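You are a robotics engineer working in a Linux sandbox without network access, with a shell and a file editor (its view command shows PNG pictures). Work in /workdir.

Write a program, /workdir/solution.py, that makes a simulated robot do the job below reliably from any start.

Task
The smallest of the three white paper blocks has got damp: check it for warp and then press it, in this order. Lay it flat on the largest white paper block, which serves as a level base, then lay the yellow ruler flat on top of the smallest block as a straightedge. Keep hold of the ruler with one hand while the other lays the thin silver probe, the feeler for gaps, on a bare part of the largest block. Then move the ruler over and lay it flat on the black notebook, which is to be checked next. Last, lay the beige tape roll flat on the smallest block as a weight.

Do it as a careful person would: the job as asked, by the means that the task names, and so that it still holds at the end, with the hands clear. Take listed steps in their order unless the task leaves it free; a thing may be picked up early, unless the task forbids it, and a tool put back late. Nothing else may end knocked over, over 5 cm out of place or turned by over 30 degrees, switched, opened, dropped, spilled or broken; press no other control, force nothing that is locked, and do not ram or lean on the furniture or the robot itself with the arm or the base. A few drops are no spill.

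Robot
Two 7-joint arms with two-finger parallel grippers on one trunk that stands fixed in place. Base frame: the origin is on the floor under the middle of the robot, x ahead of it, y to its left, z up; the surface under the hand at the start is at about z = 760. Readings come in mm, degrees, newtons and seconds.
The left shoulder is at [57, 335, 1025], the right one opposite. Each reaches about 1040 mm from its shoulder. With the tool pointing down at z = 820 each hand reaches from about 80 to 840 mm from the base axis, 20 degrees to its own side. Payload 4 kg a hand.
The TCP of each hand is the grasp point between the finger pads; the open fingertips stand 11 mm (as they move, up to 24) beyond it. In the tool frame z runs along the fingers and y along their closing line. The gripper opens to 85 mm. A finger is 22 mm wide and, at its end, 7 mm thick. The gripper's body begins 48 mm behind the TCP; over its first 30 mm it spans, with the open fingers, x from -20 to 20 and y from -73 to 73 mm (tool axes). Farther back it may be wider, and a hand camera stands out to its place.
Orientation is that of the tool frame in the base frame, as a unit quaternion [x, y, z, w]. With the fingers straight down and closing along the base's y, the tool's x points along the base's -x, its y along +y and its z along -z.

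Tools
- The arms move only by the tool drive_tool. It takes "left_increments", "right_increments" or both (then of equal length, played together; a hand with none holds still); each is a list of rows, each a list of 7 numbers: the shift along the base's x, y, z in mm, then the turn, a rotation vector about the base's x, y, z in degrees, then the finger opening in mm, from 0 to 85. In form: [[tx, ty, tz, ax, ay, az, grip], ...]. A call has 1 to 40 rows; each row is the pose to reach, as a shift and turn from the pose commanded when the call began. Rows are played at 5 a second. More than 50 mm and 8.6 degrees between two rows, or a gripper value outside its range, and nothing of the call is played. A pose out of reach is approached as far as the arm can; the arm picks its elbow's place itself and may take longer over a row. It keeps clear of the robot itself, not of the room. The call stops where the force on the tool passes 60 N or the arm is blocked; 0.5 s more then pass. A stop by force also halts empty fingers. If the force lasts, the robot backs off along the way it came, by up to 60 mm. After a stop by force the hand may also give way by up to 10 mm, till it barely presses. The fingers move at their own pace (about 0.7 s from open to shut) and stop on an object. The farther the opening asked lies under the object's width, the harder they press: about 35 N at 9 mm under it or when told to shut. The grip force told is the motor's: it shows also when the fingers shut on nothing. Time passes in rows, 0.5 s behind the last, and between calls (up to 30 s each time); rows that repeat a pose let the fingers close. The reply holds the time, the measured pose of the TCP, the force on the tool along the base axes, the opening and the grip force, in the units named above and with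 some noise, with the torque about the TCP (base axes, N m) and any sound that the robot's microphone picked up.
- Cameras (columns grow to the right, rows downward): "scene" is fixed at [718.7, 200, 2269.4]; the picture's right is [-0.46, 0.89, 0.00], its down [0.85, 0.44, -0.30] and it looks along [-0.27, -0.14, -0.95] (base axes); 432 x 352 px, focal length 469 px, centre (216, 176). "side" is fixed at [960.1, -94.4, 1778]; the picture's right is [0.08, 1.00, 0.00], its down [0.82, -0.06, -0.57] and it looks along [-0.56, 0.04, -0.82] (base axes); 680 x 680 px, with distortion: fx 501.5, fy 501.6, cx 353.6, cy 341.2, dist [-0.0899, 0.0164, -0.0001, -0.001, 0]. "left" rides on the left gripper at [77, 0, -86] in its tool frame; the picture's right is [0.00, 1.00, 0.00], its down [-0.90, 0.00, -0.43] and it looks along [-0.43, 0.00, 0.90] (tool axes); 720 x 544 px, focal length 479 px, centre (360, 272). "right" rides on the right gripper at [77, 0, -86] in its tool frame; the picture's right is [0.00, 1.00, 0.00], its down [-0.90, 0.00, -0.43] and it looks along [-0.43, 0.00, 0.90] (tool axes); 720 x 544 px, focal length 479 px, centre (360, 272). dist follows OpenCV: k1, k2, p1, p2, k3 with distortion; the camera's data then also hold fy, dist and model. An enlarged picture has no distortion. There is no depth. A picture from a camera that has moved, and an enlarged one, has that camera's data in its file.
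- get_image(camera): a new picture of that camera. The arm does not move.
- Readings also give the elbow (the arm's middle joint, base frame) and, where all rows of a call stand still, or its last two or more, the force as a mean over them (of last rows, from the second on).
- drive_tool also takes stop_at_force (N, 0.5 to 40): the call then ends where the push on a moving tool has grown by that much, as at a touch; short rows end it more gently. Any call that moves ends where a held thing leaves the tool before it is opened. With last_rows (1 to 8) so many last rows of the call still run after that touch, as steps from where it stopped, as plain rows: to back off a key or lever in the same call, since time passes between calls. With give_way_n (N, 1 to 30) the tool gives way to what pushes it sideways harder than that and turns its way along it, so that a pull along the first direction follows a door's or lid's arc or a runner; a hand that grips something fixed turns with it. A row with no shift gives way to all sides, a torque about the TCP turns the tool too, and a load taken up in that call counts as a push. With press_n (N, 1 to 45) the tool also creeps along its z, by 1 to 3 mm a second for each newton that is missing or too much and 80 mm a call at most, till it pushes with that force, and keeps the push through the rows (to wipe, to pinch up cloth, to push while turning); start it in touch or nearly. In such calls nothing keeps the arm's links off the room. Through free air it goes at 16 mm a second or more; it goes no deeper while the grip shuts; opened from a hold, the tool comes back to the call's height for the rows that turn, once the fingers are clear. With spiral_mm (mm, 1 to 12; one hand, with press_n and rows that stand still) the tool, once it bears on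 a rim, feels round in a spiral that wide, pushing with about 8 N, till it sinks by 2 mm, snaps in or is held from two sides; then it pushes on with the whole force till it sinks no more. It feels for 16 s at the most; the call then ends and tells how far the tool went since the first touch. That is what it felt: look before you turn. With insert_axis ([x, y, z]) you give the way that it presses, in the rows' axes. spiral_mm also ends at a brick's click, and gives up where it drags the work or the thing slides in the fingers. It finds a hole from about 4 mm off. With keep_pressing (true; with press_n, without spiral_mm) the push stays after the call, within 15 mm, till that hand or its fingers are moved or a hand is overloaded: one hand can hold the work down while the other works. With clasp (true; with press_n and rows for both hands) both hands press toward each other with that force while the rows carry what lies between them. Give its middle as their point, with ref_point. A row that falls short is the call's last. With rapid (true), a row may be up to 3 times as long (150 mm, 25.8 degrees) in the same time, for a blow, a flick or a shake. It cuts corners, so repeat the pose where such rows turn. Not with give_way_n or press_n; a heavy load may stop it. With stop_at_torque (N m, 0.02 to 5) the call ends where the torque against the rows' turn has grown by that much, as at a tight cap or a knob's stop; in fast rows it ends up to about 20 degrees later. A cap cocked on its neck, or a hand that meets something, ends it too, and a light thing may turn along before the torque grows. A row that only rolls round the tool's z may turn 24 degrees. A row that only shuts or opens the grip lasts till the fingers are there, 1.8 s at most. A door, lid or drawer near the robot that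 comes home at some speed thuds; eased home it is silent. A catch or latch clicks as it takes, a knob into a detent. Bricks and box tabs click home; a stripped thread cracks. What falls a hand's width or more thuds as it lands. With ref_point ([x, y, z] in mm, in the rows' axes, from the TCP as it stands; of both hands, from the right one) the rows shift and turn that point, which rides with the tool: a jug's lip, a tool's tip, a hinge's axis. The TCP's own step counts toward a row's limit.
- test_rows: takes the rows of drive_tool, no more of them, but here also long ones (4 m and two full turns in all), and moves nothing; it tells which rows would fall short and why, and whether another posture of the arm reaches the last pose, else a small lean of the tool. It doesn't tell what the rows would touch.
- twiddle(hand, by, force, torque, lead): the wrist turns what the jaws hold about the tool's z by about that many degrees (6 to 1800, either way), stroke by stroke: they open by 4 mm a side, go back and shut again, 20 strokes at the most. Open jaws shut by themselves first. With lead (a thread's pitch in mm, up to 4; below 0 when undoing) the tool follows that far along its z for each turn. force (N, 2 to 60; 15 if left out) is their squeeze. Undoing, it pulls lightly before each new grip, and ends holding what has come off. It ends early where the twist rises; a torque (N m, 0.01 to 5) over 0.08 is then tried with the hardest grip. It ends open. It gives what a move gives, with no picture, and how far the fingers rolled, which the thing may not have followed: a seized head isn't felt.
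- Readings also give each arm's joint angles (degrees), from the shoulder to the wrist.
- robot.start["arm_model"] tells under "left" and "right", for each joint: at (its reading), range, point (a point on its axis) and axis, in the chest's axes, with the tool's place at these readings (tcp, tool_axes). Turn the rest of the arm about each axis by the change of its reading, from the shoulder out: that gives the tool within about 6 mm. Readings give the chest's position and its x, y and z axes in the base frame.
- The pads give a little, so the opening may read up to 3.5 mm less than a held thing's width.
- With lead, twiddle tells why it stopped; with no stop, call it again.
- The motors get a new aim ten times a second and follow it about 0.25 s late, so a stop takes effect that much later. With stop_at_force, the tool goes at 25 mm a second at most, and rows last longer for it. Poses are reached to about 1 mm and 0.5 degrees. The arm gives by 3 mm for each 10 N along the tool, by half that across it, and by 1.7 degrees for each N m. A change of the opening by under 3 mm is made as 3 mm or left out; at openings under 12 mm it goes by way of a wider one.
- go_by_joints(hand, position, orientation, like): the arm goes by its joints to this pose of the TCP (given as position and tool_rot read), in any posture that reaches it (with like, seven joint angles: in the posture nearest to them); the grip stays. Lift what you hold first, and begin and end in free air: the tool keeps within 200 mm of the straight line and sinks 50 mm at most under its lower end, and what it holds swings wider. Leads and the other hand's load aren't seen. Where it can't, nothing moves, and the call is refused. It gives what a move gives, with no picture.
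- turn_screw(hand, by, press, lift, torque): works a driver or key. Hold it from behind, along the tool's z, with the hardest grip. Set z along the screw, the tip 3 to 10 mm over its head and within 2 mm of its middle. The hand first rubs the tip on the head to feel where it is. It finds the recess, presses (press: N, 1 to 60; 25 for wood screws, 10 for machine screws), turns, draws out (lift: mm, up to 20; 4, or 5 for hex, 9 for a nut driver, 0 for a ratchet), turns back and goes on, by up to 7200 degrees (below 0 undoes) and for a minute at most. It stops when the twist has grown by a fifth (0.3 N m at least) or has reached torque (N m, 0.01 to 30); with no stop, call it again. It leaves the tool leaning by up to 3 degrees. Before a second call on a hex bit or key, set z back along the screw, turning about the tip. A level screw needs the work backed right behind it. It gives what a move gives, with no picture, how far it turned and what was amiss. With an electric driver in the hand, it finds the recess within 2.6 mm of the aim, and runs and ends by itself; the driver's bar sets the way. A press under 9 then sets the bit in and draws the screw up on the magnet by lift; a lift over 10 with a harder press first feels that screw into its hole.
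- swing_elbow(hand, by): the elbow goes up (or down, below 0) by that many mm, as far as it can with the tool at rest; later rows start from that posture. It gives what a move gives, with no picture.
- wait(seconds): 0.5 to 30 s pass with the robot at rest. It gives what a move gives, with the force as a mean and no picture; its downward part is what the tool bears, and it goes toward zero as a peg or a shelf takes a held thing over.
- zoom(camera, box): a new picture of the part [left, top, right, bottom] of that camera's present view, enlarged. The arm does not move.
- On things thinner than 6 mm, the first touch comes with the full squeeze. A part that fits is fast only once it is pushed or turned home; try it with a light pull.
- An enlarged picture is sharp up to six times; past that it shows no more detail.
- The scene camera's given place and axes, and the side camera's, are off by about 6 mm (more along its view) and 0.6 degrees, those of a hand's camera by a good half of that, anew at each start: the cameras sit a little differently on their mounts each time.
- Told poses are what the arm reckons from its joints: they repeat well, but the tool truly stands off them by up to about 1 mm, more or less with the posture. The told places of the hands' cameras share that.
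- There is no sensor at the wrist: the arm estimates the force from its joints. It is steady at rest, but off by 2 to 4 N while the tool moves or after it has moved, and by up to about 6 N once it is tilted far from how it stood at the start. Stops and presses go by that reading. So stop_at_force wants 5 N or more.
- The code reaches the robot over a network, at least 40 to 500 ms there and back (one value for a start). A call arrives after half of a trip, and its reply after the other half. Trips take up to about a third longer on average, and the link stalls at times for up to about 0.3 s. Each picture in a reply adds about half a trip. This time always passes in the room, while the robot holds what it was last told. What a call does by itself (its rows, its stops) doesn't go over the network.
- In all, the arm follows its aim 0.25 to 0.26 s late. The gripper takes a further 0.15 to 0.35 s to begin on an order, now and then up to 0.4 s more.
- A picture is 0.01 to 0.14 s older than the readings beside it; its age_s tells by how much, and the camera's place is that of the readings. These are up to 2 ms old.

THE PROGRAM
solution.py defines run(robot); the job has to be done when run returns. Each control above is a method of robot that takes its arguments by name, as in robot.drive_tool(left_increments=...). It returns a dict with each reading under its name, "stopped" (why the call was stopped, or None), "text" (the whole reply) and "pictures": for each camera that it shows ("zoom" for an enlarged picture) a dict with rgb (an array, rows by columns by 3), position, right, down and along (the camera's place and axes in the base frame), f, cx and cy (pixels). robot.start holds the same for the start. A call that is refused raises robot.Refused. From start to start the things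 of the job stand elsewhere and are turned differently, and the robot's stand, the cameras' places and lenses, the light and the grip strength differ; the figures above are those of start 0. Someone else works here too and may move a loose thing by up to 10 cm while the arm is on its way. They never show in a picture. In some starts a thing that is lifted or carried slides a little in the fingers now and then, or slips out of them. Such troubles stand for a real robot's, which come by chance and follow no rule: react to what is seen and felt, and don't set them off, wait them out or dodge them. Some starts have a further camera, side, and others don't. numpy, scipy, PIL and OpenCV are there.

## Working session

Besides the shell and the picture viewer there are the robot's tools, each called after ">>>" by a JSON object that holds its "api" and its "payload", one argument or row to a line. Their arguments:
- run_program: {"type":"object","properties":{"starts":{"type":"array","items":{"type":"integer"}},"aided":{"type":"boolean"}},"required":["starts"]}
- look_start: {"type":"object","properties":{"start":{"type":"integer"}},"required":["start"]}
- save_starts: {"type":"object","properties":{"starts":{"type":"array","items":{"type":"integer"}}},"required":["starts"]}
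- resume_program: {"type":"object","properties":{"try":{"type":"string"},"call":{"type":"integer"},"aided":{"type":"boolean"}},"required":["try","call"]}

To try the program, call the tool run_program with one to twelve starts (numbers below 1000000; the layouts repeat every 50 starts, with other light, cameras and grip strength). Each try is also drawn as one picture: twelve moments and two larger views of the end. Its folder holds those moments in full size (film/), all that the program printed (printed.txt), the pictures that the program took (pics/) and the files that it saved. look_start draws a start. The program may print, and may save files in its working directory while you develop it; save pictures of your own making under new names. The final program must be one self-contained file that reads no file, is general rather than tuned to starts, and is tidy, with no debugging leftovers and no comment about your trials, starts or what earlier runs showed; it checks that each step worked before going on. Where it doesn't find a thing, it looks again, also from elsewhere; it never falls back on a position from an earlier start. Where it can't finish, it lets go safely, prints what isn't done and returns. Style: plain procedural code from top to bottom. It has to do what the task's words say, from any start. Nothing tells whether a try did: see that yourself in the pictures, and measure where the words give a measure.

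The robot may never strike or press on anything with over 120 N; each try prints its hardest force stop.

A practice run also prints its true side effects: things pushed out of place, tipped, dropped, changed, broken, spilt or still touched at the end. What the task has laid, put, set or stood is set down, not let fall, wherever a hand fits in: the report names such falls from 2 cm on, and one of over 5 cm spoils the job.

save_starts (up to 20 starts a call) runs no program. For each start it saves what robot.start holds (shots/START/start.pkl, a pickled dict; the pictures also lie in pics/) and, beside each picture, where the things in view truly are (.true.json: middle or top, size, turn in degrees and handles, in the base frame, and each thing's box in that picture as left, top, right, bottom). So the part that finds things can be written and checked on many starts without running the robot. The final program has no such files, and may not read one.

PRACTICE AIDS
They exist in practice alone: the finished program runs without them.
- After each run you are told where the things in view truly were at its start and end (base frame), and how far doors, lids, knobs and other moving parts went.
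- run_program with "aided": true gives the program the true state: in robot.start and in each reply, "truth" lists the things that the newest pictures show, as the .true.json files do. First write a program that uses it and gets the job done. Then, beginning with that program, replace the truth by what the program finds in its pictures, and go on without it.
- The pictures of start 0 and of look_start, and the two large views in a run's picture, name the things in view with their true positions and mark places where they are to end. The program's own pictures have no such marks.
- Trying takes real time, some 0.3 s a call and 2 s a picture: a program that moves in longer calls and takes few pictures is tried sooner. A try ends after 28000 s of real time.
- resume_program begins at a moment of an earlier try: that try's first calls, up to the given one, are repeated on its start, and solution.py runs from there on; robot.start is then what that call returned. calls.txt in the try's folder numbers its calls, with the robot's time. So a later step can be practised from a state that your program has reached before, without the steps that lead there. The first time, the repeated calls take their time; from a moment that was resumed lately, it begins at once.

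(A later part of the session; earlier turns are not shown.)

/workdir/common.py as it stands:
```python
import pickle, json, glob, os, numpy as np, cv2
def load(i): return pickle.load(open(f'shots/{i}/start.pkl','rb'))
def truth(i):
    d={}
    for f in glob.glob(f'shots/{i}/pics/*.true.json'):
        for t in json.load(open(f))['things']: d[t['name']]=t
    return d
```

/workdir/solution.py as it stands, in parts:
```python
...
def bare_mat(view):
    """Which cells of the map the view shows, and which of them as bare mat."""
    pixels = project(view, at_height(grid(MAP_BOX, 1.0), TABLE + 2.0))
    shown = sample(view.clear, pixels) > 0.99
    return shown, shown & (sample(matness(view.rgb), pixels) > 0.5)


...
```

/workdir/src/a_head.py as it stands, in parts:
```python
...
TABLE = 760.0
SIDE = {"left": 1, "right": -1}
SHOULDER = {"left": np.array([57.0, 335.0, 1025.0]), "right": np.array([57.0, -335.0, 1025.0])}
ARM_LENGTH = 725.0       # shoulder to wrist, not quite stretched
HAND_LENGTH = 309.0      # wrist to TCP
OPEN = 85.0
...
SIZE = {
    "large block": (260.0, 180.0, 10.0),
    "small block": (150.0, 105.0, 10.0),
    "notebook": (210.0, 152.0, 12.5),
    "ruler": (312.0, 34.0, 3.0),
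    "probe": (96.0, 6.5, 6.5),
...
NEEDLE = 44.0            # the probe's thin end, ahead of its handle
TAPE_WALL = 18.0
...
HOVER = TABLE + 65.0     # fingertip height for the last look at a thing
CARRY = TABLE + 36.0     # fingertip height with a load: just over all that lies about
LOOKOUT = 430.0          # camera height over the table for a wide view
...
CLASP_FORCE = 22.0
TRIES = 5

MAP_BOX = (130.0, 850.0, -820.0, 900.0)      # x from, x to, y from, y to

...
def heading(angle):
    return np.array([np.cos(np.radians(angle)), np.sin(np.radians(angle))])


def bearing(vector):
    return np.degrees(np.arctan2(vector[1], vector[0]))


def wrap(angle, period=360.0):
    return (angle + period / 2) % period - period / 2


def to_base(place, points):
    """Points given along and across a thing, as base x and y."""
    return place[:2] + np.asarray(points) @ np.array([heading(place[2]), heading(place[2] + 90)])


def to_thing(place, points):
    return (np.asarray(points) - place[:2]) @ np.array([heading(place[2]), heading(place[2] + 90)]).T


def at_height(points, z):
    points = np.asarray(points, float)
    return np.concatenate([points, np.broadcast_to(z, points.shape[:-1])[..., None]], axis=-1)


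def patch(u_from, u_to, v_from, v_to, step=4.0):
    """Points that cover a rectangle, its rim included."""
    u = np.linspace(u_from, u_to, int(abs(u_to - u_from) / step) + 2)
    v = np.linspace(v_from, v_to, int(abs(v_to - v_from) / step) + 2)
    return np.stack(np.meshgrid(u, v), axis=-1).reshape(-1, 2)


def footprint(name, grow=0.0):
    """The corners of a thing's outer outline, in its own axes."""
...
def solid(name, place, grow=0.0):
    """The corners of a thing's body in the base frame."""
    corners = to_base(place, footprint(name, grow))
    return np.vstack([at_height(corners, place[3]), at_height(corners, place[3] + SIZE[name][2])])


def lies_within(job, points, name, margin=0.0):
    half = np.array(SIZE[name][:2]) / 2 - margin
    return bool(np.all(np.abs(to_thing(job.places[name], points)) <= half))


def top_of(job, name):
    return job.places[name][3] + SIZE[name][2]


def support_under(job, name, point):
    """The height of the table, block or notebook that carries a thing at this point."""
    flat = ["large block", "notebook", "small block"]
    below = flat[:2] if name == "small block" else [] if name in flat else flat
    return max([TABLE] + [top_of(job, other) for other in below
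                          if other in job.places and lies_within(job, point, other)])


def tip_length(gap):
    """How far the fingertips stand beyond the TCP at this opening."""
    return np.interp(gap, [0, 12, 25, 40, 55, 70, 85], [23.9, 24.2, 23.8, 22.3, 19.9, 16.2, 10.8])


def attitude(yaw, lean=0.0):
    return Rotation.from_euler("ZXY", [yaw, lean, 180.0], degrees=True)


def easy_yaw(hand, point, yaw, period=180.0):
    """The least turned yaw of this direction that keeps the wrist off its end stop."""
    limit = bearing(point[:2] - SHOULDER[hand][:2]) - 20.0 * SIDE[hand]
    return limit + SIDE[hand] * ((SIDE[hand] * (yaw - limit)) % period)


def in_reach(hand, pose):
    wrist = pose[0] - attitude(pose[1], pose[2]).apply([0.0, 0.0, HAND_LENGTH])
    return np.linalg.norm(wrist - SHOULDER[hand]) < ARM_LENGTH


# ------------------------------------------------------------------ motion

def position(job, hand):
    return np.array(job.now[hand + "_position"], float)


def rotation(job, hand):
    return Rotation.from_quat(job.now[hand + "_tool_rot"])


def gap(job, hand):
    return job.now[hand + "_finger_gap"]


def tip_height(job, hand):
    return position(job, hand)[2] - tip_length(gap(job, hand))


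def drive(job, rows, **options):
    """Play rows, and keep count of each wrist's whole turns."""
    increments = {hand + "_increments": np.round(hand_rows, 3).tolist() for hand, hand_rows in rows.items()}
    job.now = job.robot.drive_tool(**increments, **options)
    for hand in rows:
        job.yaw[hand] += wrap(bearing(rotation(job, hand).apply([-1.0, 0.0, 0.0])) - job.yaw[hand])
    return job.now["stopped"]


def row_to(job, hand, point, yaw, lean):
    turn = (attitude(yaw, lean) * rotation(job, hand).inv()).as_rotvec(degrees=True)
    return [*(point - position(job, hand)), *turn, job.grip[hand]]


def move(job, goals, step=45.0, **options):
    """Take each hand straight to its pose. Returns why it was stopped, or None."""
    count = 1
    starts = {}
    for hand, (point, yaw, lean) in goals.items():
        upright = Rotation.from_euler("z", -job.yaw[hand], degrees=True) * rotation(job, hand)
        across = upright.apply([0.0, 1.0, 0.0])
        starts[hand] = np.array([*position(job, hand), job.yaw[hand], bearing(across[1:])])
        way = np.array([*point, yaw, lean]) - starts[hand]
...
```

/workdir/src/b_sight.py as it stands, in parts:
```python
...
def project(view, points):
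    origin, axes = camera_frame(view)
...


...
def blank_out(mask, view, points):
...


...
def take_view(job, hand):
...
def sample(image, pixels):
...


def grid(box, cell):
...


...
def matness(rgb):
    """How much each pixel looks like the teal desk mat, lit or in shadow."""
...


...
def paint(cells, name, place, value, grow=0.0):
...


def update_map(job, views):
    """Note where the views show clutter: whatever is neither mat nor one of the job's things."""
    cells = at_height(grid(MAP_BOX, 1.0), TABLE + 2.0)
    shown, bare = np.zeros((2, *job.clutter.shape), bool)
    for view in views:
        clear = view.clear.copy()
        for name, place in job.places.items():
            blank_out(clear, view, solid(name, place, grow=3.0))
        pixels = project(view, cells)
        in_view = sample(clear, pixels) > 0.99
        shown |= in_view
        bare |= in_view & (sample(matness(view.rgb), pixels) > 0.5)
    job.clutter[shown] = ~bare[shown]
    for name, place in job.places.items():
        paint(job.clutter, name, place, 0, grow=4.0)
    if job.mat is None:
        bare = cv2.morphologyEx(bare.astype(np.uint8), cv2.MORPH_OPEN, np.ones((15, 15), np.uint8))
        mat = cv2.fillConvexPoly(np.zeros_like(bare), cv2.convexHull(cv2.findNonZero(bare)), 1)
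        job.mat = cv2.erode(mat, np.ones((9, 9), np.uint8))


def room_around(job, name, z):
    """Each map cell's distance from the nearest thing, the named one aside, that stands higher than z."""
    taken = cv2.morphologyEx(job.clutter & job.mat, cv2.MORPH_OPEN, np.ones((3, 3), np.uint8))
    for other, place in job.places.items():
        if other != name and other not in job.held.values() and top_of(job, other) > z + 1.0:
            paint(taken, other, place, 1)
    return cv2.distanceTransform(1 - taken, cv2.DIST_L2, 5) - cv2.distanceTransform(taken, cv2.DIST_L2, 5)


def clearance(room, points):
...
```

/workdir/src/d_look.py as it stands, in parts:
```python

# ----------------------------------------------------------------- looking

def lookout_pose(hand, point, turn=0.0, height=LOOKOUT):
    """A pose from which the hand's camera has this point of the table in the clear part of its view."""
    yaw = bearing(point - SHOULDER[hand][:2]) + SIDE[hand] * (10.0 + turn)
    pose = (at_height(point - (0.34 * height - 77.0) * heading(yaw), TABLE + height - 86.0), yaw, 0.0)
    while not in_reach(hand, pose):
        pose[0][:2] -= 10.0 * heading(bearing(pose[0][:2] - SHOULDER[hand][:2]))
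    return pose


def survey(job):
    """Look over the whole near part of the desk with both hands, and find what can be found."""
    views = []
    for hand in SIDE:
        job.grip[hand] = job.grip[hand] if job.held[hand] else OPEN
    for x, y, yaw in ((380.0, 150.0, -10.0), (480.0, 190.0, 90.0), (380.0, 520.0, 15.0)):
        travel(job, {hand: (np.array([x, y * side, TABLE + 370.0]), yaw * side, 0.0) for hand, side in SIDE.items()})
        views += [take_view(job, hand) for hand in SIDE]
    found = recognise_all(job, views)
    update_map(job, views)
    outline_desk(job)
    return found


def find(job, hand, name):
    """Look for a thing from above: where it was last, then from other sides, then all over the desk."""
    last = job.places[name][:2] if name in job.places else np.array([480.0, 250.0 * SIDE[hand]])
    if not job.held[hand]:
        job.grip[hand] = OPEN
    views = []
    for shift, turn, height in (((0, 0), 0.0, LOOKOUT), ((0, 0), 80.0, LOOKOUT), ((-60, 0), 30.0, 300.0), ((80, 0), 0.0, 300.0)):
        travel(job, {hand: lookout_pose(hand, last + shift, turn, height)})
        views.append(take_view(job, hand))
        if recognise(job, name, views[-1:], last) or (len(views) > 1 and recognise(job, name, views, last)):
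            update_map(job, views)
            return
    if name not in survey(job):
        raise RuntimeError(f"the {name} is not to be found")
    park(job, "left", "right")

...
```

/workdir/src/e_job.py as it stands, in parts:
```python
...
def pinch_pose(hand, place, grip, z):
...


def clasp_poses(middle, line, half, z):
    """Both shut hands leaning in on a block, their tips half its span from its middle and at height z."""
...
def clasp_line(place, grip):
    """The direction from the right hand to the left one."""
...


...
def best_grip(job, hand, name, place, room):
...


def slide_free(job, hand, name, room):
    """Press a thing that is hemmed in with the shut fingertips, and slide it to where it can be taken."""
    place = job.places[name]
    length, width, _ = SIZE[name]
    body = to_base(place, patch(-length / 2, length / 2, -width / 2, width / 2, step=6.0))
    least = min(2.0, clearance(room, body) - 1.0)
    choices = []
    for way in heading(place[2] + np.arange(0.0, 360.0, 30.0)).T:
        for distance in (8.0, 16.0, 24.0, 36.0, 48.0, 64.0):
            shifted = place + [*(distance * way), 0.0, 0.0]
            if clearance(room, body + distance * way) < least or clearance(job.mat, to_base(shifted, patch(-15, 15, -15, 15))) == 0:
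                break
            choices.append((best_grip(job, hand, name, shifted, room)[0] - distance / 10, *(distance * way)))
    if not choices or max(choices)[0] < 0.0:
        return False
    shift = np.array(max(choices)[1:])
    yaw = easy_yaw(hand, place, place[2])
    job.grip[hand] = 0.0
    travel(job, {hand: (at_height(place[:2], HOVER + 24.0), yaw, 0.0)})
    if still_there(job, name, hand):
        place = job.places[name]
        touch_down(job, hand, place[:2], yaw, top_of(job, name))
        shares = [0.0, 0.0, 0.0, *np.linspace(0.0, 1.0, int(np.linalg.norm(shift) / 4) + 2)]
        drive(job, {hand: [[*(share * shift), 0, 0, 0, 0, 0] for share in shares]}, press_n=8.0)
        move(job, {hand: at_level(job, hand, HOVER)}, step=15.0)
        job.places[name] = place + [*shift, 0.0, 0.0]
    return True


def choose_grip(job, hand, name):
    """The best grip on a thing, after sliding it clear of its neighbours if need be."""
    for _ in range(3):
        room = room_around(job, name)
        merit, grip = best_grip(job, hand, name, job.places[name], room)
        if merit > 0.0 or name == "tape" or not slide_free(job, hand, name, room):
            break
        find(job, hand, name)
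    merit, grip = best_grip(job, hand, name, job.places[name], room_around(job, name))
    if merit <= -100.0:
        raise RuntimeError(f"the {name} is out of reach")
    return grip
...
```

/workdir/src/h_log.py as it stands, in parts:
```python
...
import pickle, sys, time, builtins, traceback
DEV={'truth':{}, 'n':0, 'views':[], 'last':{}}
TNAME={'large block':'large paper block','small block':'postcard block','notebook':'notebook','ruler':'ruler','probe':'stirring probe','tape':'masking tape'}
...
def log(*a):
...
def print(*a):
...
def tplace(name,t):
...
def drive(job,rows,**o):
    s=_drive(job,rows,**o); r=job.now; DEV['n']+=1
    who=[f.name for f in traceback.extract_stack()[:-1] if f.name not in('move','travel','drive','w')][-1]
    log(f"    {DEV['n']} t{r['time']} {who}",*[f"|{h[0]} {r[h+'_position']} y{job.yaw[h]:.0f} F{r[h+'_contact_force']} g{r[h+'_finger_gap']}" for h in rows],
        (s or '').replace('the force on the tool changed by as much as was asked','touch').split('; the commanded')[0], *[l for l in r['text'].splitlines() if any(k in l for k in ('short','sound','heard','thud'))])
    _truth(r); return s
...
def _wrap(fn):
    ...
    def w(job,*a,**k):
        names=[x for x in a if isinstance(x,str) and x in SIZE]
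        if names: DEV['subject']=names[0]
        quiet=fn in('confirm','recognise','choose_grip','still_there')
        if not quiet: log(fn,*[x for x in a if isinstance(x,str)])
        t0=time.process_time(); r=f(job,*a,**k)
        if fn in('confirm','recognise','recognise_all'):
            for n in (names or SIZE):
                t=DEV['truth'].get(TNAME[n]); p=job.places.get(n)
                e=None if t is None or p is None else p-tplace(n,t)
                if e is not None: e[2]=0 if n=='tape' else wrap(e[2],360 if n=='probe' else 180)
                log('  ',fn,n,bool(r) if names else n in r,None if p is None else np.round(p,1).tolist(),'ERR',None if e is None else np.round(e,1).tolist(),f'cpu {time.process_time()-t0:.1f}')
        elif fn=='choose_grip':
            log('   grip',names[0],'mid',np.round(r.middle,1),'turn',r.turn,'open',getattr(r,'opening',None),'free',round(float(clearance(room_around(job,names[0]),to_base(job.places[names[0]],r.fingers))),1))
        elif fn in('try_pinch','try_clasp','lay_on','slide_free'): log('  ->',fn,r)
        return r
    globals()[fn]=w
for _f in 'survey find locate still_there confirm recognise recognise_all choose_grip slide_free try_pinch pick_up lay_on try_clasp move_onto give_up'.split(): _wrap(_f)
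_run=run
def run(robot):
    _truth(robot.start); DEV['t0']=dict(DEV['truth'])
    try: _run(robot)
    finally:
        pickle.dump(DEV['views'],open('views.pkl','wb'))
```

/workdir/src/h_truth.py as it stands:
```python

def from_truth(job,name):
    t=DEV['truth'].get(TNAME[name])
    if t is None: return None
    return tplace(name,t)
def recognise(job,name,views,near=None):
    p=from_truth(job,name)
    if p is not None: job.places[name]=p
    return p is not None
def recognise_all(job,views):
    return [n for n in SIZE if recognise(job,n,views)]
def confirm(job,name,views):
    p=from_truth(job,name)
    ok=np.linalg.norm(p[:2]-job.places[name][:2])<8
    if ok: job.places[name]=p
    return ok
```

View /workdir/v/s.png

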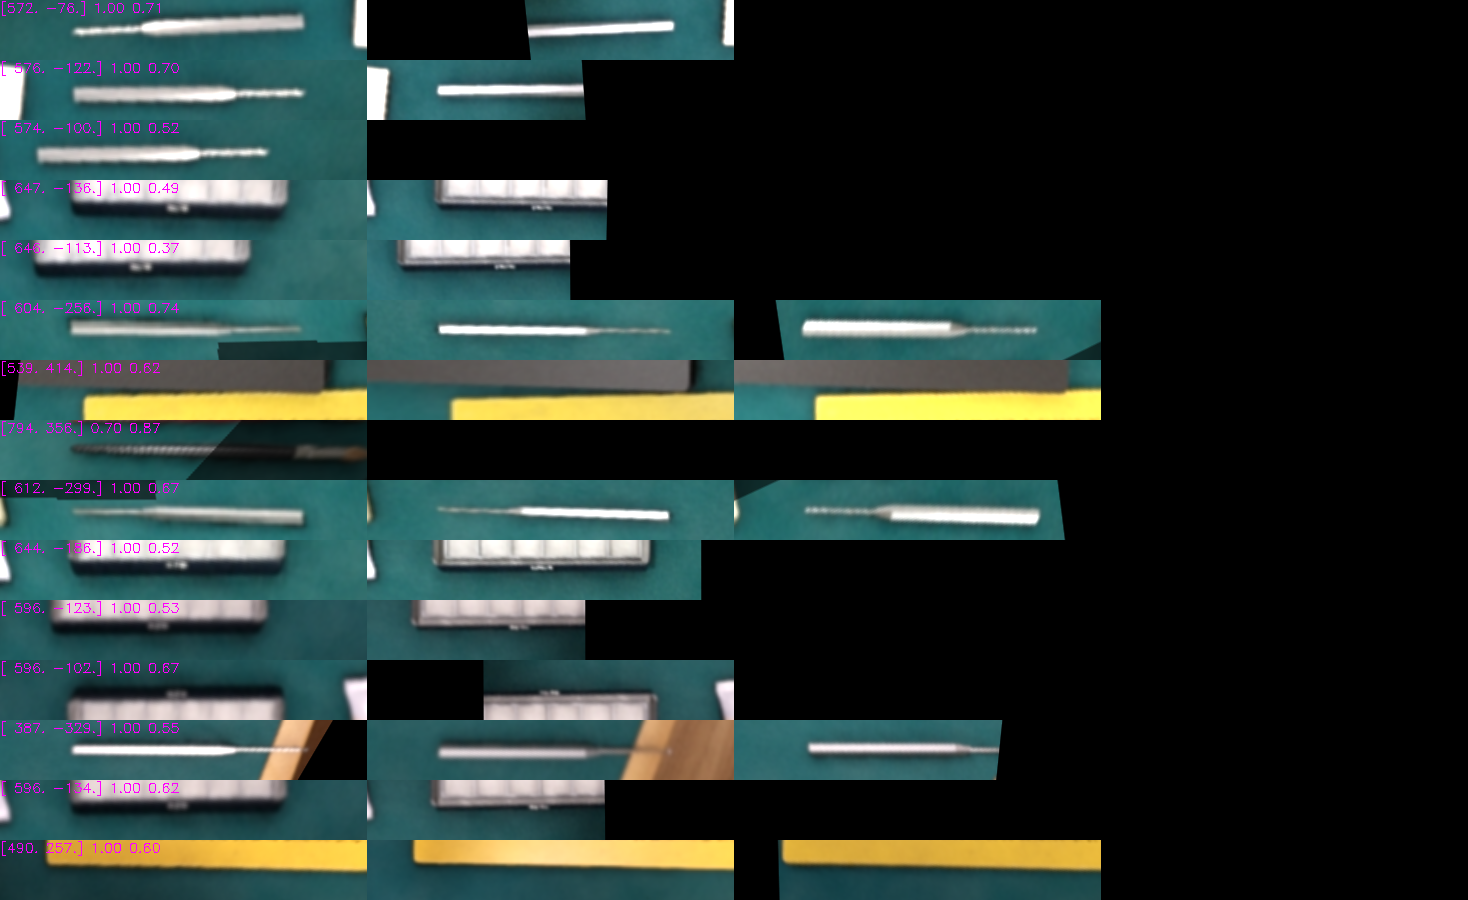

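```bash
cd /workdir && grep -n "short" runs/009_start20/log.txt | cut -c1-300 | head -4; python3 - <<'EOF'
from common import *
seen={}
for i in range(30):
    T=truth(i)
    r=T['ruler']['centre'] if 'ruler' in T else None
    for n,t in T.items():
        s=t.get('size'); c=t.get('centre') or t.get('top')
        if s is not None and c is not None and c[2]+s[2]/2>789 and c[2]<1000: seen.setdefault(n,[]).append((*c,*s))
for n,a in seen.items():
    a=np.array(a); print(n,len(a),'x',a[:,0].min(),a[:,0].max(),'y',a[:,1].min(),a[:,1].max(),'z',a[0,2],a[0,3:])
print([(i,int(truth(i)['large paper block']['centre'][0]),int(truth(i)['large paper block']['centre'][1]),int(truth(i)['large paper block']['yaw']%180)) for i in range(30)])
EOF
```

```text
54:    24 t68.3 touch_down |r [347.0, -406.1, 796.9] y-88 F[0.2, 0.0, 1.1] g7.1  right hand out of reach, approached as far as the arm can: row 8 (row 8: joint 4 at its end (1 is at the shoulder); short by 4.0 mm and 0.0 degrees)
71:    36 t86.6 run |r [316.8, -366.4, 818.6] y-73 F[0.7, 2.2, 1.8] g7.1  right hand out of reach, approached as far as the arm can: row 4 (row 4: joint 4 at its end (1 is at the shoulder); short by 15.0 mm and 6.0 degrees)
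73:    37 t93.6 touch_down |r [322.6, -372.2, 814.6] y-75 F[0.5, 0.2, 2.0] g7.1  right hand out of reach, approached as far as the arm can: row 4 (row 4: joint 4 at its end (1 is at the shoulder); short by 4.0 mm and 1.0 degrees)
77:    39 t97.5 run |r [323.5, -372.2, 815.5] y-75 F[0.3, -0.2, 3.0] g17.9  right hand out of reach, approached as far as the arm can: row 1 (row 1: joint 4 at its end (1 is at the shoulder); short by 4.0 mm and 4.0 degrees)
quinacridone burnt orange tube 2 x 717.0 767.0 y 222.0 222.0 z 768.0 [29. 19. 79.]
quinacridone red tube 2 x 714.0 764.0 y 200.0 200.0 z 768.0 [29. 19. 78.]
burnt sienna tube 18 x 628.0 728.0 y -288.0 -188.0 z 768.0 [29. 19. 77.]
cerulean blue tube 20 x 634.0 734.0 y -325.0 -225.0 z 768.0 [29. 19. 77.]
fine marker 17 x 634.0 734.0 y -397.0 -297.0 z 765.0 [ 11.  11. 123.]
quinacridone gold tube 15 x 634.0 734.0 y 6.0 106.0 z 766.0 [29. 19. 77.]
arylide yellow deep tube 1 x 774.0 774.0 y 264.0 264.0 z 768.0 [29. 19. 78.]
[(0, 415, 67, 175), (1, 434, 43, 77), (2, 416, 145, 174), (3, 523, 128, 155), (4, 530, 50, 90), (5, 493, 96, 179), (6, 440, -5, 88), (7, 410, 17, 171), (8, 500, -77, 80), (9, 461, 29, 177), (10, 480, 100, 90), (11, 474, 88, 176), (12, 509, 68, 5), (13, 388, 2, 85), (14, 527, 34, 87), (15, 463, 102, 84), (16, 480, 100, 90), (17, 503, 47, 99), (18, 403, 50, 81), (19, 471, -28, 2), (20, 430, 50, 90), (21, 480, 50, 90), (22, 530, 50, 90), (23, 530, 50, 90), (24, 461, 84, 172), (25, 511, 73, 14), (26, 496, 39, 98), (27, 474, 29, 155), (28, 519, 31, 97), (29, 430, 0, 90)]
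```

```bash
cd /workdir && python3 - <<'EOF'
s=open('src/a_head.py').read()
head=s[:s.index('# ------------------------------------------------------------------ motion')]
head=head.replace('''ARM_LENGTH = 725.0       # shoulder to wrist, not quite stretched
''','''ARM_SPAN = (245.0, 725.0)    # shoulder to wrist, nearly folded and nearly stretched
ARM_POSTURE = [-10.0, 25.0, -45.0, 85.0, 20.0, 80.0, 140.0]      # elbow up and out, wrist unwound
''').replace("return np.linalg.norm(wrist - SHOULDER[hand]) < ARM_LENGTH","return ARM_SPAN[0] < np.linalg.norm(wrist - SHOULDER[hand]) < ARM_SPAN[1]")
head=head.replace("MAP_BOX = (130.0, 850.0, -820.0, 900.0)","MAP_BOX = (150.0, 850.0, -780.0, 860.0)")
motion='''# ------------------------------------------------------------------ motion

def position(job, hand):
    return np.array(job.now[hand + "_position"], float)


def rotation(job, hand):
    return Rotation.from_quat(job.now[hand + "_tool_rot"])


def gap(job, hand):
    return job.now[hand + "_finger_gap"]


def fingertips(job, hand):
    return position(job, hand) + rotation(job, hand).apply([0.0, 0.0, tip_length(gap(job, hand))])


def tip_height(job, hand):
    return fingertips(job, hand)[2]


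def take_load(job, hand, name):
    """Note how a thing sits in the hand, so that its place can follow the hand."""
    place, tips = job.places[name], fingertips(job, hand)
    frame = np.array([*tips[:2], job.yaw[hand]])
    job.held[hand] = name
    job.seat[hand] = np.array([*to_thing(frame, place[:2]), wrap(place[2] - frame[2]), place[3] - tips[2]])


def drop_load(job, hand):
    """Note that the load has left the hand and lies on what is under it."""
    name, job.held[hand] = job.held[hand], None
    job.places[name][3] = support_under(job, name, job.places[name][:2])


def drive(job, rows, **options):
    """Play rows, and keep up with each wrist's whole turns and each load's place."""
    increments = {hand + "_increments": np.round(hand_rows, 3).tolist() for hand, hand_rows in rows.items()}
    job.now = job.robot.drive_tool(**increments, **options)
    for hand in rows:
        job.yaw[hand] += wrap(bearing(rotation(job, hand).apply([-1.0, 0.0, 0.0])) - job.yaw[hand])
        if job.held[hand]:
            tips, seat = fingertips(job, hand), job.seat[hand]
            middle = to_base(np.array([*tips[:2], job.yaw[hand]]), seat[:2])
            job.places[job.held[hand]] = np.array([*middle, job.yaw[hand] + seat[2], tips[2] + seat[3]])
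    return job.now["stopped"]


def row_to(job, hand, point, yaw, lean):
    turn = (attitude(yaw, lean) * rotation(job, hand).inv()).as_rotvec(degrees=True)
    return [*(point - position(job, hand)), *turn, job.grip[hand]]


def lean_of(job, hand):
    upright = Rotation.from_euler("z", -job.yaw[hand], degrees=True) * rotation(job, hand)
    return bearing(upright.apply([0.0, 1.0, 0.0])[1:])


def move(job, goals, step=45.0, **options):
    """Take each hand straight to its pose. False if one was stopped or fell short."""
    starts = {hand: np.array([*position(job, hand), job.yaw[hand], lean_of(job, hand)]) for hand in goals}
    ways = {hand: np.array([*point, yaw, lean]) - starts[hand] for hand, (point, yaw, lean) in goals.items()}
    count = max(max(1.0, np.linalg.norm(way[:3]) / step, np.linalg.norm(way[3:]) / 7.0) for way in ways.values())
    shares = np.linspace(0.0, 1.0, int(np.ceil(count)) + 1)[1:]
    for part in np.array_split(shares, int(np.ceil(len(shares) / 22))):
        poses = {hand: starts[hand] + np.outer(part, ways[hand]) for hand in goals}
        rows = {hand: [row_to(job, hand, pose[:3], pose[3], pose[4]) for pose in poses[hand]] for hand in goals}
        if drive(job, rows, **options):
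            return False
        for hand in goals:
            if np.linalg.norm(position(job, hand) - poses[hand][-1, :3]) > 4.0 or abs(job.yaw[hand] - poses[hand][-1, 3]) > 1.5:
                return False
    return True


def at_level(job, hand, z):
    """The hand's present pose with its fingertips at this height."""
    return position(job, hand) + [0.0, 0.0, z - tip_height(job, hand)], job.yaw[hand], lean_of(job, hand)


def unwind(job, hand):
    """Bring an empty hand's arm into its usual posture, high over its own side of the desk."""
    point, yaw = np.array([450.0, 330.0 * SIDE[hand], TABLE + 300.0]), 20.0 * SIDE[hand]
    move(job, {hand: at_level(job, hand, max(tip_height(job, hand), TABLE + 160.0))})
    job.now = job.robot.go_by_joints(hand=hand, position=point.tolist(),
                                     orientation=attitude(yaw).as_quat().tolist(), like=ARM_POSTURE)
    job.yaw[hand] = yaw


def travel(job, goals):
    """Move through free air, rising first from among the things on the table. False if it did not get there."""
    loads = [job.held[hand] for hand in goals]
    for _ in range(2):
        low = {hand: at_level(job, hand, CARRY) for hand in goals if tip_height(job, hand) < CARRY - 4.0}
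        if (not low or move(job, low, step=12.0)) and move(job, goals, step=25.0 if any(loads) else 45.0):
            return True
        if [holds(job, hand) for hand in goals] != loads:
            break
        for hand in goals:
            if not job.held[hand] and not -150.0 < job.now[hand + "_joint angles"][6] < 173.0:
                unwind(job, hand)
    return False


def set_grip(job, hand, opening):
    job.grip[hand] = opening
    drive(job, {hand: [[0, 0, 0, 0, 0, 0, opening]] * 2})


def touch_down(job, hand, surface):
    """Lower the hand till it is felt to bear on something. Returns the fingertips' height."""
    goal = {hand: at_level(job, hand, TABLE - 6.0)}
    load, stopped_at = job.held[hand], np.inf
    while not move(job, goal, step=3.0, stop_at_force=6.0) and holds(job, hand) == load:
        height = tip_height(job, hand)
        if height < surface + 1.5 or height > stopped_at - 1.0:
            break
        stopped_at = height
    return tip_height(job, hand)


def clasp_holds(job):
    """Whether both hands press, and stand the small block's span apart."""
    apart = position(job, "left") - position(job, "right")
    forces = np.array(job.now["left_contact_force"]) - job.now["right_contact_force"]
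    return forces @ apart / np.linalg.norm(apart) > 10.0 and 10.0 < np.linalg.norm(apart) - job.clasp_span < 30.0


def holds(job, hand):
    """The name of what the hand still holds, if anything; fingers that have lost their load close up."""
    name = job.held[hand]
    if name and not (clasp_holds(job) if name == "small block" else abs(gap(job, hand) - grip_width(name)) < 4.0):
        print(f"The {name} is not in the {hand} hand.")
        drop_load(job, hand)
    return job.held[hand]


def let_go(job, hand, height=HOVER + 20.0):
    """Open a little where the load rests, and lift the fingers straight off it."""
    if job.held[hand]:
        drop_load(job, hand)
    set_grip(job, hand, min(OPEN, gap(job, hand) + 12.0))
    move(job, {hand: at_level(job, hand, height)}, step=15.0)


def park(job, hand):
    """Take a hand out to its own side: high when empty, low over a clear spot with a load."""
    spots = patch(380.0, 500.0, 400.0 * SIDE[hand], 520.0 * SIDE[hand], step=40.0)
    if holds(job, hand):
        room = room_around(job, job.held[hand], TABLE)
        spot = max(spots, key=lambda point: clearance(room, point[None]))
        travel(job, {hand: carry_pose(job, hand, spot, easy_yaw(hand, spot, job.yaw[hand]))})
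        return
    spot = spots.mean(axis=0)
    if SIDE[hand] * position(job, hand)[1] < 250.0 and tip_height(job, hand) < HOVER - 10.0:
        travel(job, {hand: (at_height((spot + position(job, hand)[:2]) / 2, HOVER + 20.0), job.yaw[hand], 0.0)})
    travel(job, {hand: (at_height(spot, TABLE + 220.0), 45.0 * SIDE[hand], 0.0)})
'''
head=head.replace('''def attitude(''','''def grip_width(name):
    return TAPE_WALL if name == "tape" else SIZE[name][1]


def attitude(''')
open('src/a_head.py','w').write(head+motion)

open('src/d_look.py','w').write('''

# ----------------------------------------------------------------- looking

def lookout_pose(hand, point, turn=0.0, height=LOOKOUT):
    """A pose from which the hand's camera has this point of the table in the clear part of its view."""
    yaw = bearing(point - SHOULDER[hand][:2]) + SIDE[hand] * (10.0 + turn)
    pose = (at_height(point - (0.3 * height - 77.0) * heading(yaw), TABLE + height - 86.0), yaw, 0.0)
    outward = heading(bearing(pose[0][:2] - SHOULDER[hand][:2]))
    for _ in range(40):
        if not in_reach(hand, pose):
            pose[0][:2] -= 10.0 * outward * np.sign(np.linalg.norm(pose[0][:2] - SHOULDER[hand][:2]) - 300.0)
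    return pose


def survey(job, hands, farther=0.0):
    """Views of the whole near part of the desk, from the hands named."""
    views = []
    for x, y, yaw in ((380.0, 150.0, -10.0), (480.0, 190.0, 90.0), (380.0, 520.0, 25.0)):
        job.grip.update(dict.fromkeys(hands, OPEN))
        travel(job, {hand: (np.array([x + farther, y * SIDE[hand], TABLE + 370.0]), yaw * SIDE[hand], 0.0) for hand in hands})
        views += [take_view(job, hand) for hand in hands]
    return views


def find(job, hand, name):
    """Look for a thing from high up: where it was last, then from other sides, then all over the desk."""
    views = []
    job.grip[hand] = OPEN
    if name in job.places:
        last = job.places[name][:2]
        for shift, turn, height in ((0.0, 0.0, LOOKOUT), (0.0, 80.0, LOOKOUT), (-70.0, 30.0, 300.0), (70.0, 0.0, 300.0)):
            travel(job, {hand: lookout_pose(hand, last + [shift, 0.0], turn, height)})
            views.append(take_view(job, hand))
            if recognise(job, name, views[-1:], last) or (len(views) > 1 and recognise(job, name, views, last)):
                update_map(job, views)
                return
    hands = [other for other in SIDE if not holds(job, other)]
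    views = survey(job, hands, farther=70.0)
    if not recognise(job, name, views):
        raise RuntimeError(f"the {name} is not to be found")
    update_map(job, views)
    for other in hands:
        park(job, other)


def find_under_load(job, hand, name):
    """Look for a thing from several places at carrying height, so that the load is never high up."""
    load, last, views = job.held[hand], job.places[name][:2], []
    frame = np.array([*last, job.yaw[hand]])
    for offset in ((10, 0), (110, -60), (110, 60), (10, 90), (-80, 60), (-80, -60), (10, -90)):
        point = to_base(frame, offset)
        if load == "small block":
            clasp_move(job, at_height(point - job.places[load][:2], 0.0))
        else:
            travel(job, {hand: carry_pose(job, hand, point, job.yaw[hand])})
        if not holds(job, hand):
            return
        views += [take_view(job, other) for other in (SIDE if load == "small block" else [hand])]
        if recognise(job, name, views, last):
            return
    raise RuntimeError(f"the {name} is not to be found")


def still_there(job, name, *hands):
    """Take a close look from where the hands stand: is the thing where it was?"""
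    return confirm(job, name, [take_view(job, hand) for hand in hands])


def locate(job, hand, *names):
    """Look down on things where they should be, the lowest first, and search for any that is not there."""
    job.grip[hand] = OPEN
    travel(job, {hand: lookout_pose(hand, np.mean([job.places[name][:2] for name in names], axis=0), height=380.0)})
    views = [take_view(job, hand)]
    for name in names:
        if not confirm(job, name, views, least_seen=0.6):
            find(job, hand, name)
''')

s=open('src/e_job.py').read()
grips=s[:s.index('def slide_free')]
rest='''def slide_free(job, hand, name, room):
    """Press a thing that is hemmed in with the shut fingertips, and slide it to where it can be taken."""
    place = job.places[name]
    length, width, _ = SIZE[name]
    body = to_base(place, patch(-length / 2, length / 2, -width / 2, width / 2, step=6.0))
    least = min(2.0, clearance(room, body) - 1.0)
    choices = []
    for way in heading(place[2] + np.arange(0.0, 360.0, 30.0)).T:
        for distance in (8.0, 16.0, 24.0, 36.0, 48.0, 64.0):
            shifted = place + [*(distance * way), 0.0, 0.0]
            if clearance(room, body + distance * way) < least or clearance(job.mat, to_base(shifted, patch(-15, 15, -15, 15))) == 0:
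                break
            choices.append((best_grip(job, hand, name, shifted, room)[0] - distance / 10, *(distance * way)))
    if not choices or max(choices)[0] < 0.0:
        return False
    shift = np.array(max(choices)[1:])
    job.grip[hand] = 0.0
    above = (at_height(place[:2], HOVER + tip_length(0.0)), easy_yaw(hand, place, place[2] + 90.0), 0.0)
    if travel(job, {hand: above}) and still_there(job, name, hand):
        if abs(touch_down(job, hand, top_of(job, name)) - top_of(job, name)) < 3.0:
            shares = [0.0, 0.0, 0.0, *np.linspace(0.0, 1.0, int(np.linalg.norm(shift) / 4) + 2)]
            drive(job, {hand: [[*(share * shift), 0, 0, 0, 0, 0] for share in shares]}, press_n=8.0)
            job.places[name] = place + [*shift, 0.0, 0.0]
        move(job, {hand: at_level(job, hand, HOVER)}, step=15.0)
    return True


def choose_grip(job, hand, name):
    """The best grip on a thing, after sliding it clear of its neighbours if need be."""
    for slides_left in (2, 1, 0):
        room = room_around(job, name, job.places[name][3])
        merit, grip = best_grip(job, hand, name, job.places[name], room)
        if merit > 0.0 or name == "tape" or not slides_left or not slide_free(job, hand, name, room):
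            break
        find(job, hand, name)
    if merit <= -100.0:
        raise RuntimeError(f"the {name} is out of reach")
    return grip


# ------------------------------------------------------ carrying in one hand

def shut_on(job, hand, name, surface):
    """Shut the fingers on a thing; on a thin one with their tips bearing lightly on the surface beside it."""
    level = surface + (4.0 if name == "tape" else -1.0)
    drive(job, {hand: [[0, 0, level + tip_length(grip_width(name)) - position(job, hand)[2], 0, 0, 0, job.grip[hand]]]})
    set_grip(job, hand, max(0.0, grip_width(name) - 12.0))
    take_load(job, hand, name)
    seat = job.seat[hand]
    seat[3] = surface - tip_height(job, hand)
    if name == "tape":
        seat[:2] = 0.0, np.sign(seat[1]) * (SIZE[name][1] - TAPE_WALL) / 2
    else:
        seat[1:3] = 0.0, 180.0 * np.round(seat[2] / 180.0)


def try_pinch(job, hand, name, grip):
    """Come down round a thing, feel for the surface, see that it is between the fingers, and lift it."""
    job.grip[hand] = grip.opening
    if not (travel(job, {hand: pinch_pose(hand, job.places[name], grip, HOVER)}) and still_there(job, name, hand)):
        return False
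    place = job.places[name]
    if not move(job, {hand: pinch_pose(hand, place, grip, max(CARRY, top_of(job, name) + 15.0))}, step=15.0):
        return False
    surface = touch_down(job, hand, place[3])
    if surface > place[3] + 2.5:
        print(f"The fingers met something beside the {name}.")
        return False
    if not still_there(job, name, hand):
        return False
    shut_on(job, hand, name, surface)
    if holds(job, hand):
        move(job, {hand: at_level(job, hand, CARRY - job.seat[hand][3])}, step=8.0)
    return holds(job, hand) == name


def pick_up(job, hand, name):
    for _ in range(TRIES):
        if try_pinch(job, hand, name, choose_grip(job, hand, name)):
            return
        job.grip[hand] = max(job.grip[hand], grip_width(name) + 8.0)
        move(job, {hand: at_level(job, hand, max(HOVER, tip_height(job, hand)))}, step=15.0)
        find(job, hand, name)
    raise RuntimeError(f"the {name} could not be picked up")


def carry_pose(job, hand, point, yaw, lean=0.0):
    """The pose that carries the middle of the hand's load over a point."""
    seat = job.seat[hand]
    tips = at_height(point - to_base(np.array([0.0, 0.0, yaw]), seat[:2]), CARRY - seat[3])
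    return tips - attitude(yaw, lean).apply([0.0, 0.0, tip_length(gap(job, hand))]), yaw, lean


def lay_on(job, hand, base, plan):
    """Carry the load to where plan says on the base and lower it till it rests, keeping the grip.

    False if either hand lost its load on the way.
    """
    loads = list(job.held.values())
    for _ in range(TRIES):
        arrived = travel(job, {hand: plan(job)})
        if [holds(job, other) for other in SIDE] != loads:
            return False
        if still_there(job, base, hand):
            expected = top_of(job, base) - job.seat[hand][3]
            if arrived and travel(job, {hand: plan(job)}) and abs(touch_down(job, hand, expected) - expected) < 5.0:
                if holds(job, hand) and still_there(job, base, hand):
                    return True
            elif holds(job, hand):
                print(f"The {job.held[hand]} did not come to rest on the {base}.")
        if [holds(job, other) for other in SIDE] != loads:
            return False
        find_under_load(job, hand, base)
        if not holds(job, hand):
            return False
    raise RuntimeError(f"the {job.held[hand]} could not be laid on the {base}")


# ---------------------------------------------------------- where things go

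def probe_spot(job, way):
    return job.places["large block"][:2] + (SIZE["large block"][0] / 2 - 32.0) * heading(way)


def small_block_goal(job, grip):
    """Place for the small block: square on the large one, at the end that leaves the other to the right hand."""
    large = job.places["large block"]
    axis = 80.0 + wrap(large[2] - 80.0, 180.0)
    if not in_reach("right", (at_height(probe_spot(job, axis + 180.0), CARRY), 0.0, 0.0)):
        axis += 180.0
    line = 92.0 + wrap(axis - 92.0, 90.0)
    lengthwise = abs(wrap(line - grip.turn - axis, 180.0)) < 45.0
    return np.array([*(large[:2] + (40.0 if lengthwise else 50.0) * heading(axis)), line - grip.turn])


def bare_end(job):
    """The direction from the small block to the roomier end of the large one."""
    large = job.places["large block"]
    return large[2] + (180.0 if to_thing(large, job.places["small block"][:2])[0] > 0.0 else 0.0)


def ruler_on_block(job):
    way = bare_end(job)
    point = job.places["small block"][:2] - 6.0 * heading(way)
    return carry_pose(job, "left", point, easy_yaw("left", point, way + 90.0))


def probe_on_block(job):
    """Across the large block's bare end, with the right hand leaning away from the left one."""
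    way = bare_end(job)
    point = probe_spot(job, way)
    yaw = easy_yaw("right", point, way + 90.0)
    point = point - NEEDLE / 2 * heading(yaw + job.seat["right"][2])
    poses = [carry_pose(job, "right", point, yaw, lean * np.sign(wrap(yaw - way))) for lean in (10.0, 5.0, 0.0)]
    return next((pose for pose in poses if in_reach("right", pose)), poses[-1])


def ruler_on_notebook(job):
    """Along the notebook, off its spiral, and with the ends clear of the things around it."""
    notebook = job.places["notebook"]
    room = room_around(job, "notebook", top_of(job, "notebook"))
    length, width, _ = SIZE["ruler"]
    body = patch(-length / 2, length / 2, -width / 2, width / 2)
    choices = []
    for turn in (0.0, -10.0, 10.0, -20.0, 20.0):
        for along in (0.0, -12.0, 12.0, -24.0, 24.0):
            place = np.array([*to_base(notebook, [along, 0.0]), notebook[2] + turn])
            choices.append((min(clearance(room, to_base(place, body)), 15.0) - abs(turn) / 4 - abs(along) / 4, *place))
    point, yaw = np.array(max(choices)[1:3]), max(choices)[3]
    return carry_pose(job, "left", point, easy_yaw("left", point, yaw))


def tape_on_block(job):
    point = job.places["small block"][:2]
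    return carry_pose(job, "right", point, easy_yaw("right", point, job.yaw["right"], 360.0))


# --------------------------------------------------- carrying in both hands

def clasp_move(job, shift, turn=0.0, step=10.0, settle=2):
    """Shift and turn the small block, which the hands press between them."""
    count = int(np.clip(np.ceil(max(np.linalg.norm(shift) / step, abs(turn) / 2.5)), 1, 40 - settle))
    shares = [0.5 - 0.5 * np.cos(np.pi * min(1.0, (row + 1) / count)) for row in range(count + settle)]
    rows = [[*(share * np.asarray(shift)), 0.0, 0.0, share * turn, 0.0] for share in shares]
    middle = (position(job, "left") - position(job, "right")) / 2
    drive(job, {"left": rows, "right": rows}, clasp=True, press_n=CLASP_FORCE, ref_point=middle.tolist())


def unclasp(job):
    """Set the small block down if it is still held, ease both hands off sideways and lift them."""
    if holds(job, "right"):
        place = job.places["small block"]
        under = max(support_under(job, "small block", point) for point in to_base(place, footprint("small block", -8.0)))
        clasp_move(job, [0.0, 0.0, under - 1.0 - place[3]], step=3.0)
        drop_load(job, "right")
    way = at_height(heading(bearing(position(job, "left") - position(job, "right"))), 0.0)
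    drive(job, {hand: [[*(side * out * way), 0, 0, 0, 0] for out in range(4, 25, 4)] for hand, side in SIDE.items()})
    move(job, {hand: at_level(job, hand, HOVER) for hand in SIDE}, step=15.0)


def try_clasp(job, grip):
    """Bring the shut hands down on two sides of the small block, press it between them and lift it."""
    job.grip.update(left=0.0, right=0.0)
    place = job.places["small block"]
    if not travel(job, clasp_poses(to_base(place, grip.middle), clasp_line(place, grip), grip.half + 5.0, HOVER)):
        return False
    if not still_there(job, "small block", "left", "right"):
        return False
    place = job.places["small block"]
    middle, line = to_base(place, grip.middle), clasp_line(place, grip)
    move(job, clasp_poses(middle, line, grip.half + 4.0, place[3] + 28.0), step=15.0)
    beside = clasp_poses(middle, line, grip.half + 4.0, place[3] + 1.5)
    for _ in range(3):
        if move(job, beside, step=3.0, stop_at_force=7.0):
            break
    if any(position(job, hand)[2] > pose[0][2] + 2.0 for hand, pose in beside.items()):
        print("A hand met something beside the small block.")
        return False
    if not still_there(job, "small block", "left", "right"):
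        return False
    job.clasp_span = 2 * grip.half
    clasp_move(job, np.zeros(3), settle=14)
    take_load(job, "right", "small block")
    if holds(job, "right"):
        clasp_move(job, [0.0, 0.0, CARRY - 4.0 - job.places["small block"][3]], step=4.0)
    if not holds(job, "right"):
        unclasp(job)
    return job.held["right"] is not None


def carry_to_large_block(job, grip):
    """Bring the clasped block over its place, and see that the large block is still under it."""
    seen = False
    for _ in range(2 * TRIES):
        goal, place = small_block_goal(job, grip), job.places["small block"]
        shift, turn = goal[:2] - place[:2], wrap(goal[2] - place[2], 180.0)
        if np.linalg.norm(shift) > 4.0 or abs(turn) > 2.5:
            clasp_move(job, at_height(shift, 0.0), turn)
            seen = seen and np.linalg.norm(shift) < 20.0
        elif seen:
            return
        else:
            seen = still_there(job, "large block", "left", "right")
            if not seen:
                find_under_load(job, "right", "large block")
        if not holds(job, "right"):
            return


# ---------------------------------------------------------------- the steps

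def small_block_is_laid(job):
    corners = to_base(job.places["small block"], footprint("small block"))
    along = to_thing(job.places["large block"], corners)[:, 0]
    bare = SIZE["large block"][0] / 2 - min(along.max(), -along.min())
    return lies_within(job, corners, "large block", margin=1.0) and bare > 75.0


def probe_is_laid(job):
    points = to_base(job.places["probe"], patch(-SIZE["probe"][0] / 2, SIZE["probe"][0] / 2 + NEEDLE, 0.0, 0.0))
    touches = any(lies_within(job, point, "small block", margin=-6.0) for point in points)
    return lies_within(job, points, "large block") and not touches


def ruler_is_laid(job):
    return lies_within(job, job.places["ruler"][:2], "notebook", margin=40.0)


def tape_is_laid(job):
    return lies_within(job, job.places["tape"][:2], "small block", margin=35.0)


def lay_small_block(job):
    """The block is wider than a gripper opens, so both hands carry it between them."""
    for _ in range(TRIES):
        if small_block_is_laid(job):
            return
        grip = choose_grip(job, "right", "small block")
        if try_clasp(job, grip):
            carry_to_large_block(job, grip)
            unclasp(job)
        travel(job, {hand: at_level(job, hand, HOVER) for hand in SIDE})
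        park(job, "left")
        locate(job, "right", "large block", "small block")
    raise RuntimeError("the small block could not be laid on the large one")


def hold_ruler_on_block(job, regrip):
    """Lay the ruler on the small block and keep it pressed there. A ruler taken up askew is let lie flat first."""
    if not lay_on(job, "left", "small block", ruler_on_block):
        return False
    if regrip:
        surface = tip_height(job, "left")
        drop_load(job, "left")
        set_grip(job, "left", grip_width("ruler") + 8.0)
        surface = touch_down(job, "left", top_of(job, "small block"))
        shut_on(job, "left", "ruler", surface)
    drive(job, {"left": [[0, 0, -1.5, 0, 0, 0, job.grip["left"]]]})
    return holds(job, "left") == "ruler"


def check_for_warp(job):
    """Hold the ruler on the small block with the left hand while the right one lays the probe."""
    ruler_picks = 0
    for _ in range(TRIES + 2):
        if not holds(job, "right"):
            park(job, "left")
            pick_up(job, "right", "probe")
        park(job, "right")
        if not holds(job, "left"):
            pick_up(job, "left", "ruler")
            ruler_picks += 1
        if not (holds(job, "right") and hold_ruler_on_block(job, regrip=ruler_picks > 1)):
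            continue
        if holds(job, "right") and lay_on(job, "right", "large block", probe_on_block) and holds(job, "left"):
            let_go(job, "right", CARRY + 6.0)
            laid = holds(job, "left") and still_there(job, "probe", "right") and probe_is_laid(job)
            park(job, "right")
            if laid:
                return
        elif not holds(job, "right"):
            park(job, "right")
    raise RuntimeError("the probe could not be laid while the ruler was held")


def move_onto(job, hand, name, base, plan, is_laid):
    """Lay a thing on a base, let go, and see that it lies there."""
    for _ in range(TRIES):
        if not holds(job, hand):
            pick_up(job, hand, name)
        laid = lay_on(job, hand, base, plan)
        if laid:
            let_go(job, hand)
        locate(job, hand, base, name)
        if laid and is_laid(job):
            park(job, hand)
            return
    raise RuntimeError(f"the {name} could not be laid on the {base}")


def give_up(job):
    """Set down whatever is held where it is, and take the hands away."""
    if holds(job, "right") == "small block":
        unclasp(job)
    for hand in SIDE:
        if holds(job, hand):
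            touch_down(job, hand, TABLE)
            let_go(job, hand)
    for hand in SIDE:
        park(job, hand)


def run(robot):
    job = SimpleNamespace(
        robot=robot, now=robot.start, places={}, seat={}, clasp_span=0.0,
        clutter=np.ones(grid(MAP_BOX, 1.0).shape[:2], np.uint8), mat=None,
        mount={hand: np.zeros(6) for hand in SIDE}, grip=dict.fromkeys(SIDE, OPEN),
        yaw=dict.fromkeys(SIDE, 0.0), held=dict.fromkeys(SIDE))
    steps = ["lay the small block on the large one", "hold the ruler on it and lay the probe",
             "lay the ruler on the notebook", "lay the tape on the small block"]
    done = 0
    try:
        for hand in SIDE:
            if job.now[hand + "_joint angles"][6] < 0.0:
                unwind(job, hand)
        views = survey(job, list(SIDE))
        outline_desk(job, views)
        calibrate(job, views)
        missing = [name for name in SIZE if not recognise(job, name, views)]
        update_map(job, views)
        for name in missing:
            find(job, "right", name)

        for _ in range(3):
            done = 0
            lay_small_block(job)
            done = 1
            check_for_warp(job)
            done = 2
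            move_onto(job, "left", "ruler", "notebook", ruler_on_notebook, ruler_is_laid)
            locate(job, "right", "large block", "small block", "probe")
            if small_block_is_laid(job) and probe_is_laid(job):
                break
        else:
            raise RuntimeError("the small block or the probe does not stay on the large block")
        done = 3
        move_onto(job, "right", "tape", "small block", tape_on_block, tape_is_laid)
        print("Done.")
    except (RuntimeError, robot.Refused) as reason:
        print(f"Stopped: {reason}. Not done: {'; '.join(steps[done:])}.")
        give_up(job)
'''
open('src/e_job.py','w').write(grips+rest)

s=open('src/b_sight.py').read()
a=s.index('def update_map'); b=s.index('def room_around')
s=s[:a]+'''def bare_mat(job, views):
    """Which cells of the map the views show, past the job's things, and which of them as bare mat."""
    cells = at_height(grid(MAP_BOX, 1.0), TABLE + 2.0)
    shown, bare = np.zeros((2, *cells.shape[:2]), bool)
    for view in views:
        clear = view.clear.copy()
        for name, place in job.places.items():
            blank_out(clear, view, solid(name, place, grow=3.0))
        pixels = project(view, cells)
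        in_view = sample(clear, pixels) > 0.99
        shown |= in_view
        bare |= in_view & (sample(matness(view.rgb), pixels) > 0.5)
    return shown, bare


def outline_desk(job, views):
    """Keep the extent of the mat: the flush rim and the floor beyond it are in no one's way."""
    bare = cv2.morphologyEx(bare_mat(job, views)[1].astype(np.uint8), cv2.MORPH_OPEN, np.ones((15, 15), np.uint8))
    if not bare.any():
        raise RuntimeError("the desk is not to be seen")
    mat = cv2.fillConvexPoly(np.zeros_like(bare), cv2.convexHull(cv2.findNonZero(bare)), 1)
    job.mat = cv2.erode(mat, np.ones((17, 17), np.uint8))


def update_map(job, views):
    """Note where the views show clutter: whatever is neither mat nor one of the job's things."""
    shown, bare = bare_mat(job, views)
    job.clutter[shown] = ~bare[shown]
    for name, place in job.places.items():
        paint(job.clutter, name, place, 0, grow=4.0 + 0.5 * SIZE[name][2])


'''+s[b:]
open('src/b_sight.py','w').write(s)

open('src/h_truth.py','w').write('''
def from_truth(job,name):
    t=DEV['truth'].get(TNAME[name])
    if t is None: return None
    p=tplace(name,t); p[3]=support_under(job,name,p[:2]); return p
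def recognise(job,name,views,near=None):
    p=from_truth(job,name)
    if any(job.held.values()) and near is not None and len(views)<(6 if job.held['right']=='small block' else 4) and views[-1].origin[2]<950: return False
    if p is not None: job.places[name]=p
    return p is not None
def calibrate(job,views): pass
def confirm(job,name,views,least_seen=0):
    p=from_truth(job,name)
    ok=np.linalg.norm(p[:2]-job.places[name][:2])<8
    if ok: job.places[name]=p
    return ok
''')
s=open('src/h_log.py').read()
s=s.replace("'survey find locate still_there confirm recognise recognise_all choose_grip slide_free try_pinch pick_up lay_on try_clasp move_onto give_up'","'survey calibrate find find_under_load unwind locate still_there confirm recognise choose_grip slide_free try_pinch pick_up lay_on try_clasp move_onto give_up'")
s=s.replace("room_around(job,names[0])","room_around(job,names[0],job.places[names[0]][3])")
s=s.replace("f'cpu {time.process_time()-t0:.1f}')","f'cpu {time.process_time()-t0:.1f}',getattr(job,'last_fit',''))\n            DEV['calls'].append(dict(fn=fn,name=names[0],views=[v.index for v in a[1]],before=before,ok=r,args=a[2:],kw=k,truth=dict(DEV['truth'])))")
s=s.replace("t0=time.process_time(); r=","before={n:p.copy() for n,p in job.places.items()}; t0=time.process_time(); r=")
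s=s.replace("'views':[],","'views':[], 'calls':[],")
s=s.replace("        elif fn=='choose_grip':","        elif fn=='calibrate': log('   mounts',np.round(job.mount['left'],1),np.round(job.mount['right'],1),f'cpu {time.process_time()-t0:.1f}')\n        elif fn=='choose_grip':")
s=s.replace("pickle.dump(DEV['views'],open('views.pkl','wb'))","pickle.dump(DEV['views'],open('views.pkl','wb')); pickle.dump(DEV['calls'],open('calls.pkl','wb'))")
s=s.replace("for h in rows],","+f\" j{r[h+'_joint angles'][6]:.0f}\" for h in rows],")
open('src/h_log.py','w').write(s)
EOF
./build.sh truth; grep -n '"_joint\|_joint' src/h_log.py | cut -c1-250; python3 -m pyflakes solution.py 2>/dev/null | head
```

```text
1254 ../solution.py
26:    log(f"    {DEV['n']} t{r['time']} {who}",*[f"|{h[0]} {r[h+'_position']} y{job.yaw[h]:.0f} F{r[h+'_contact_force']} g{r[h+'_finger_gap']}" +f" j{r[h+'_joint angles'][6]:.0f}" for h in rows],
```

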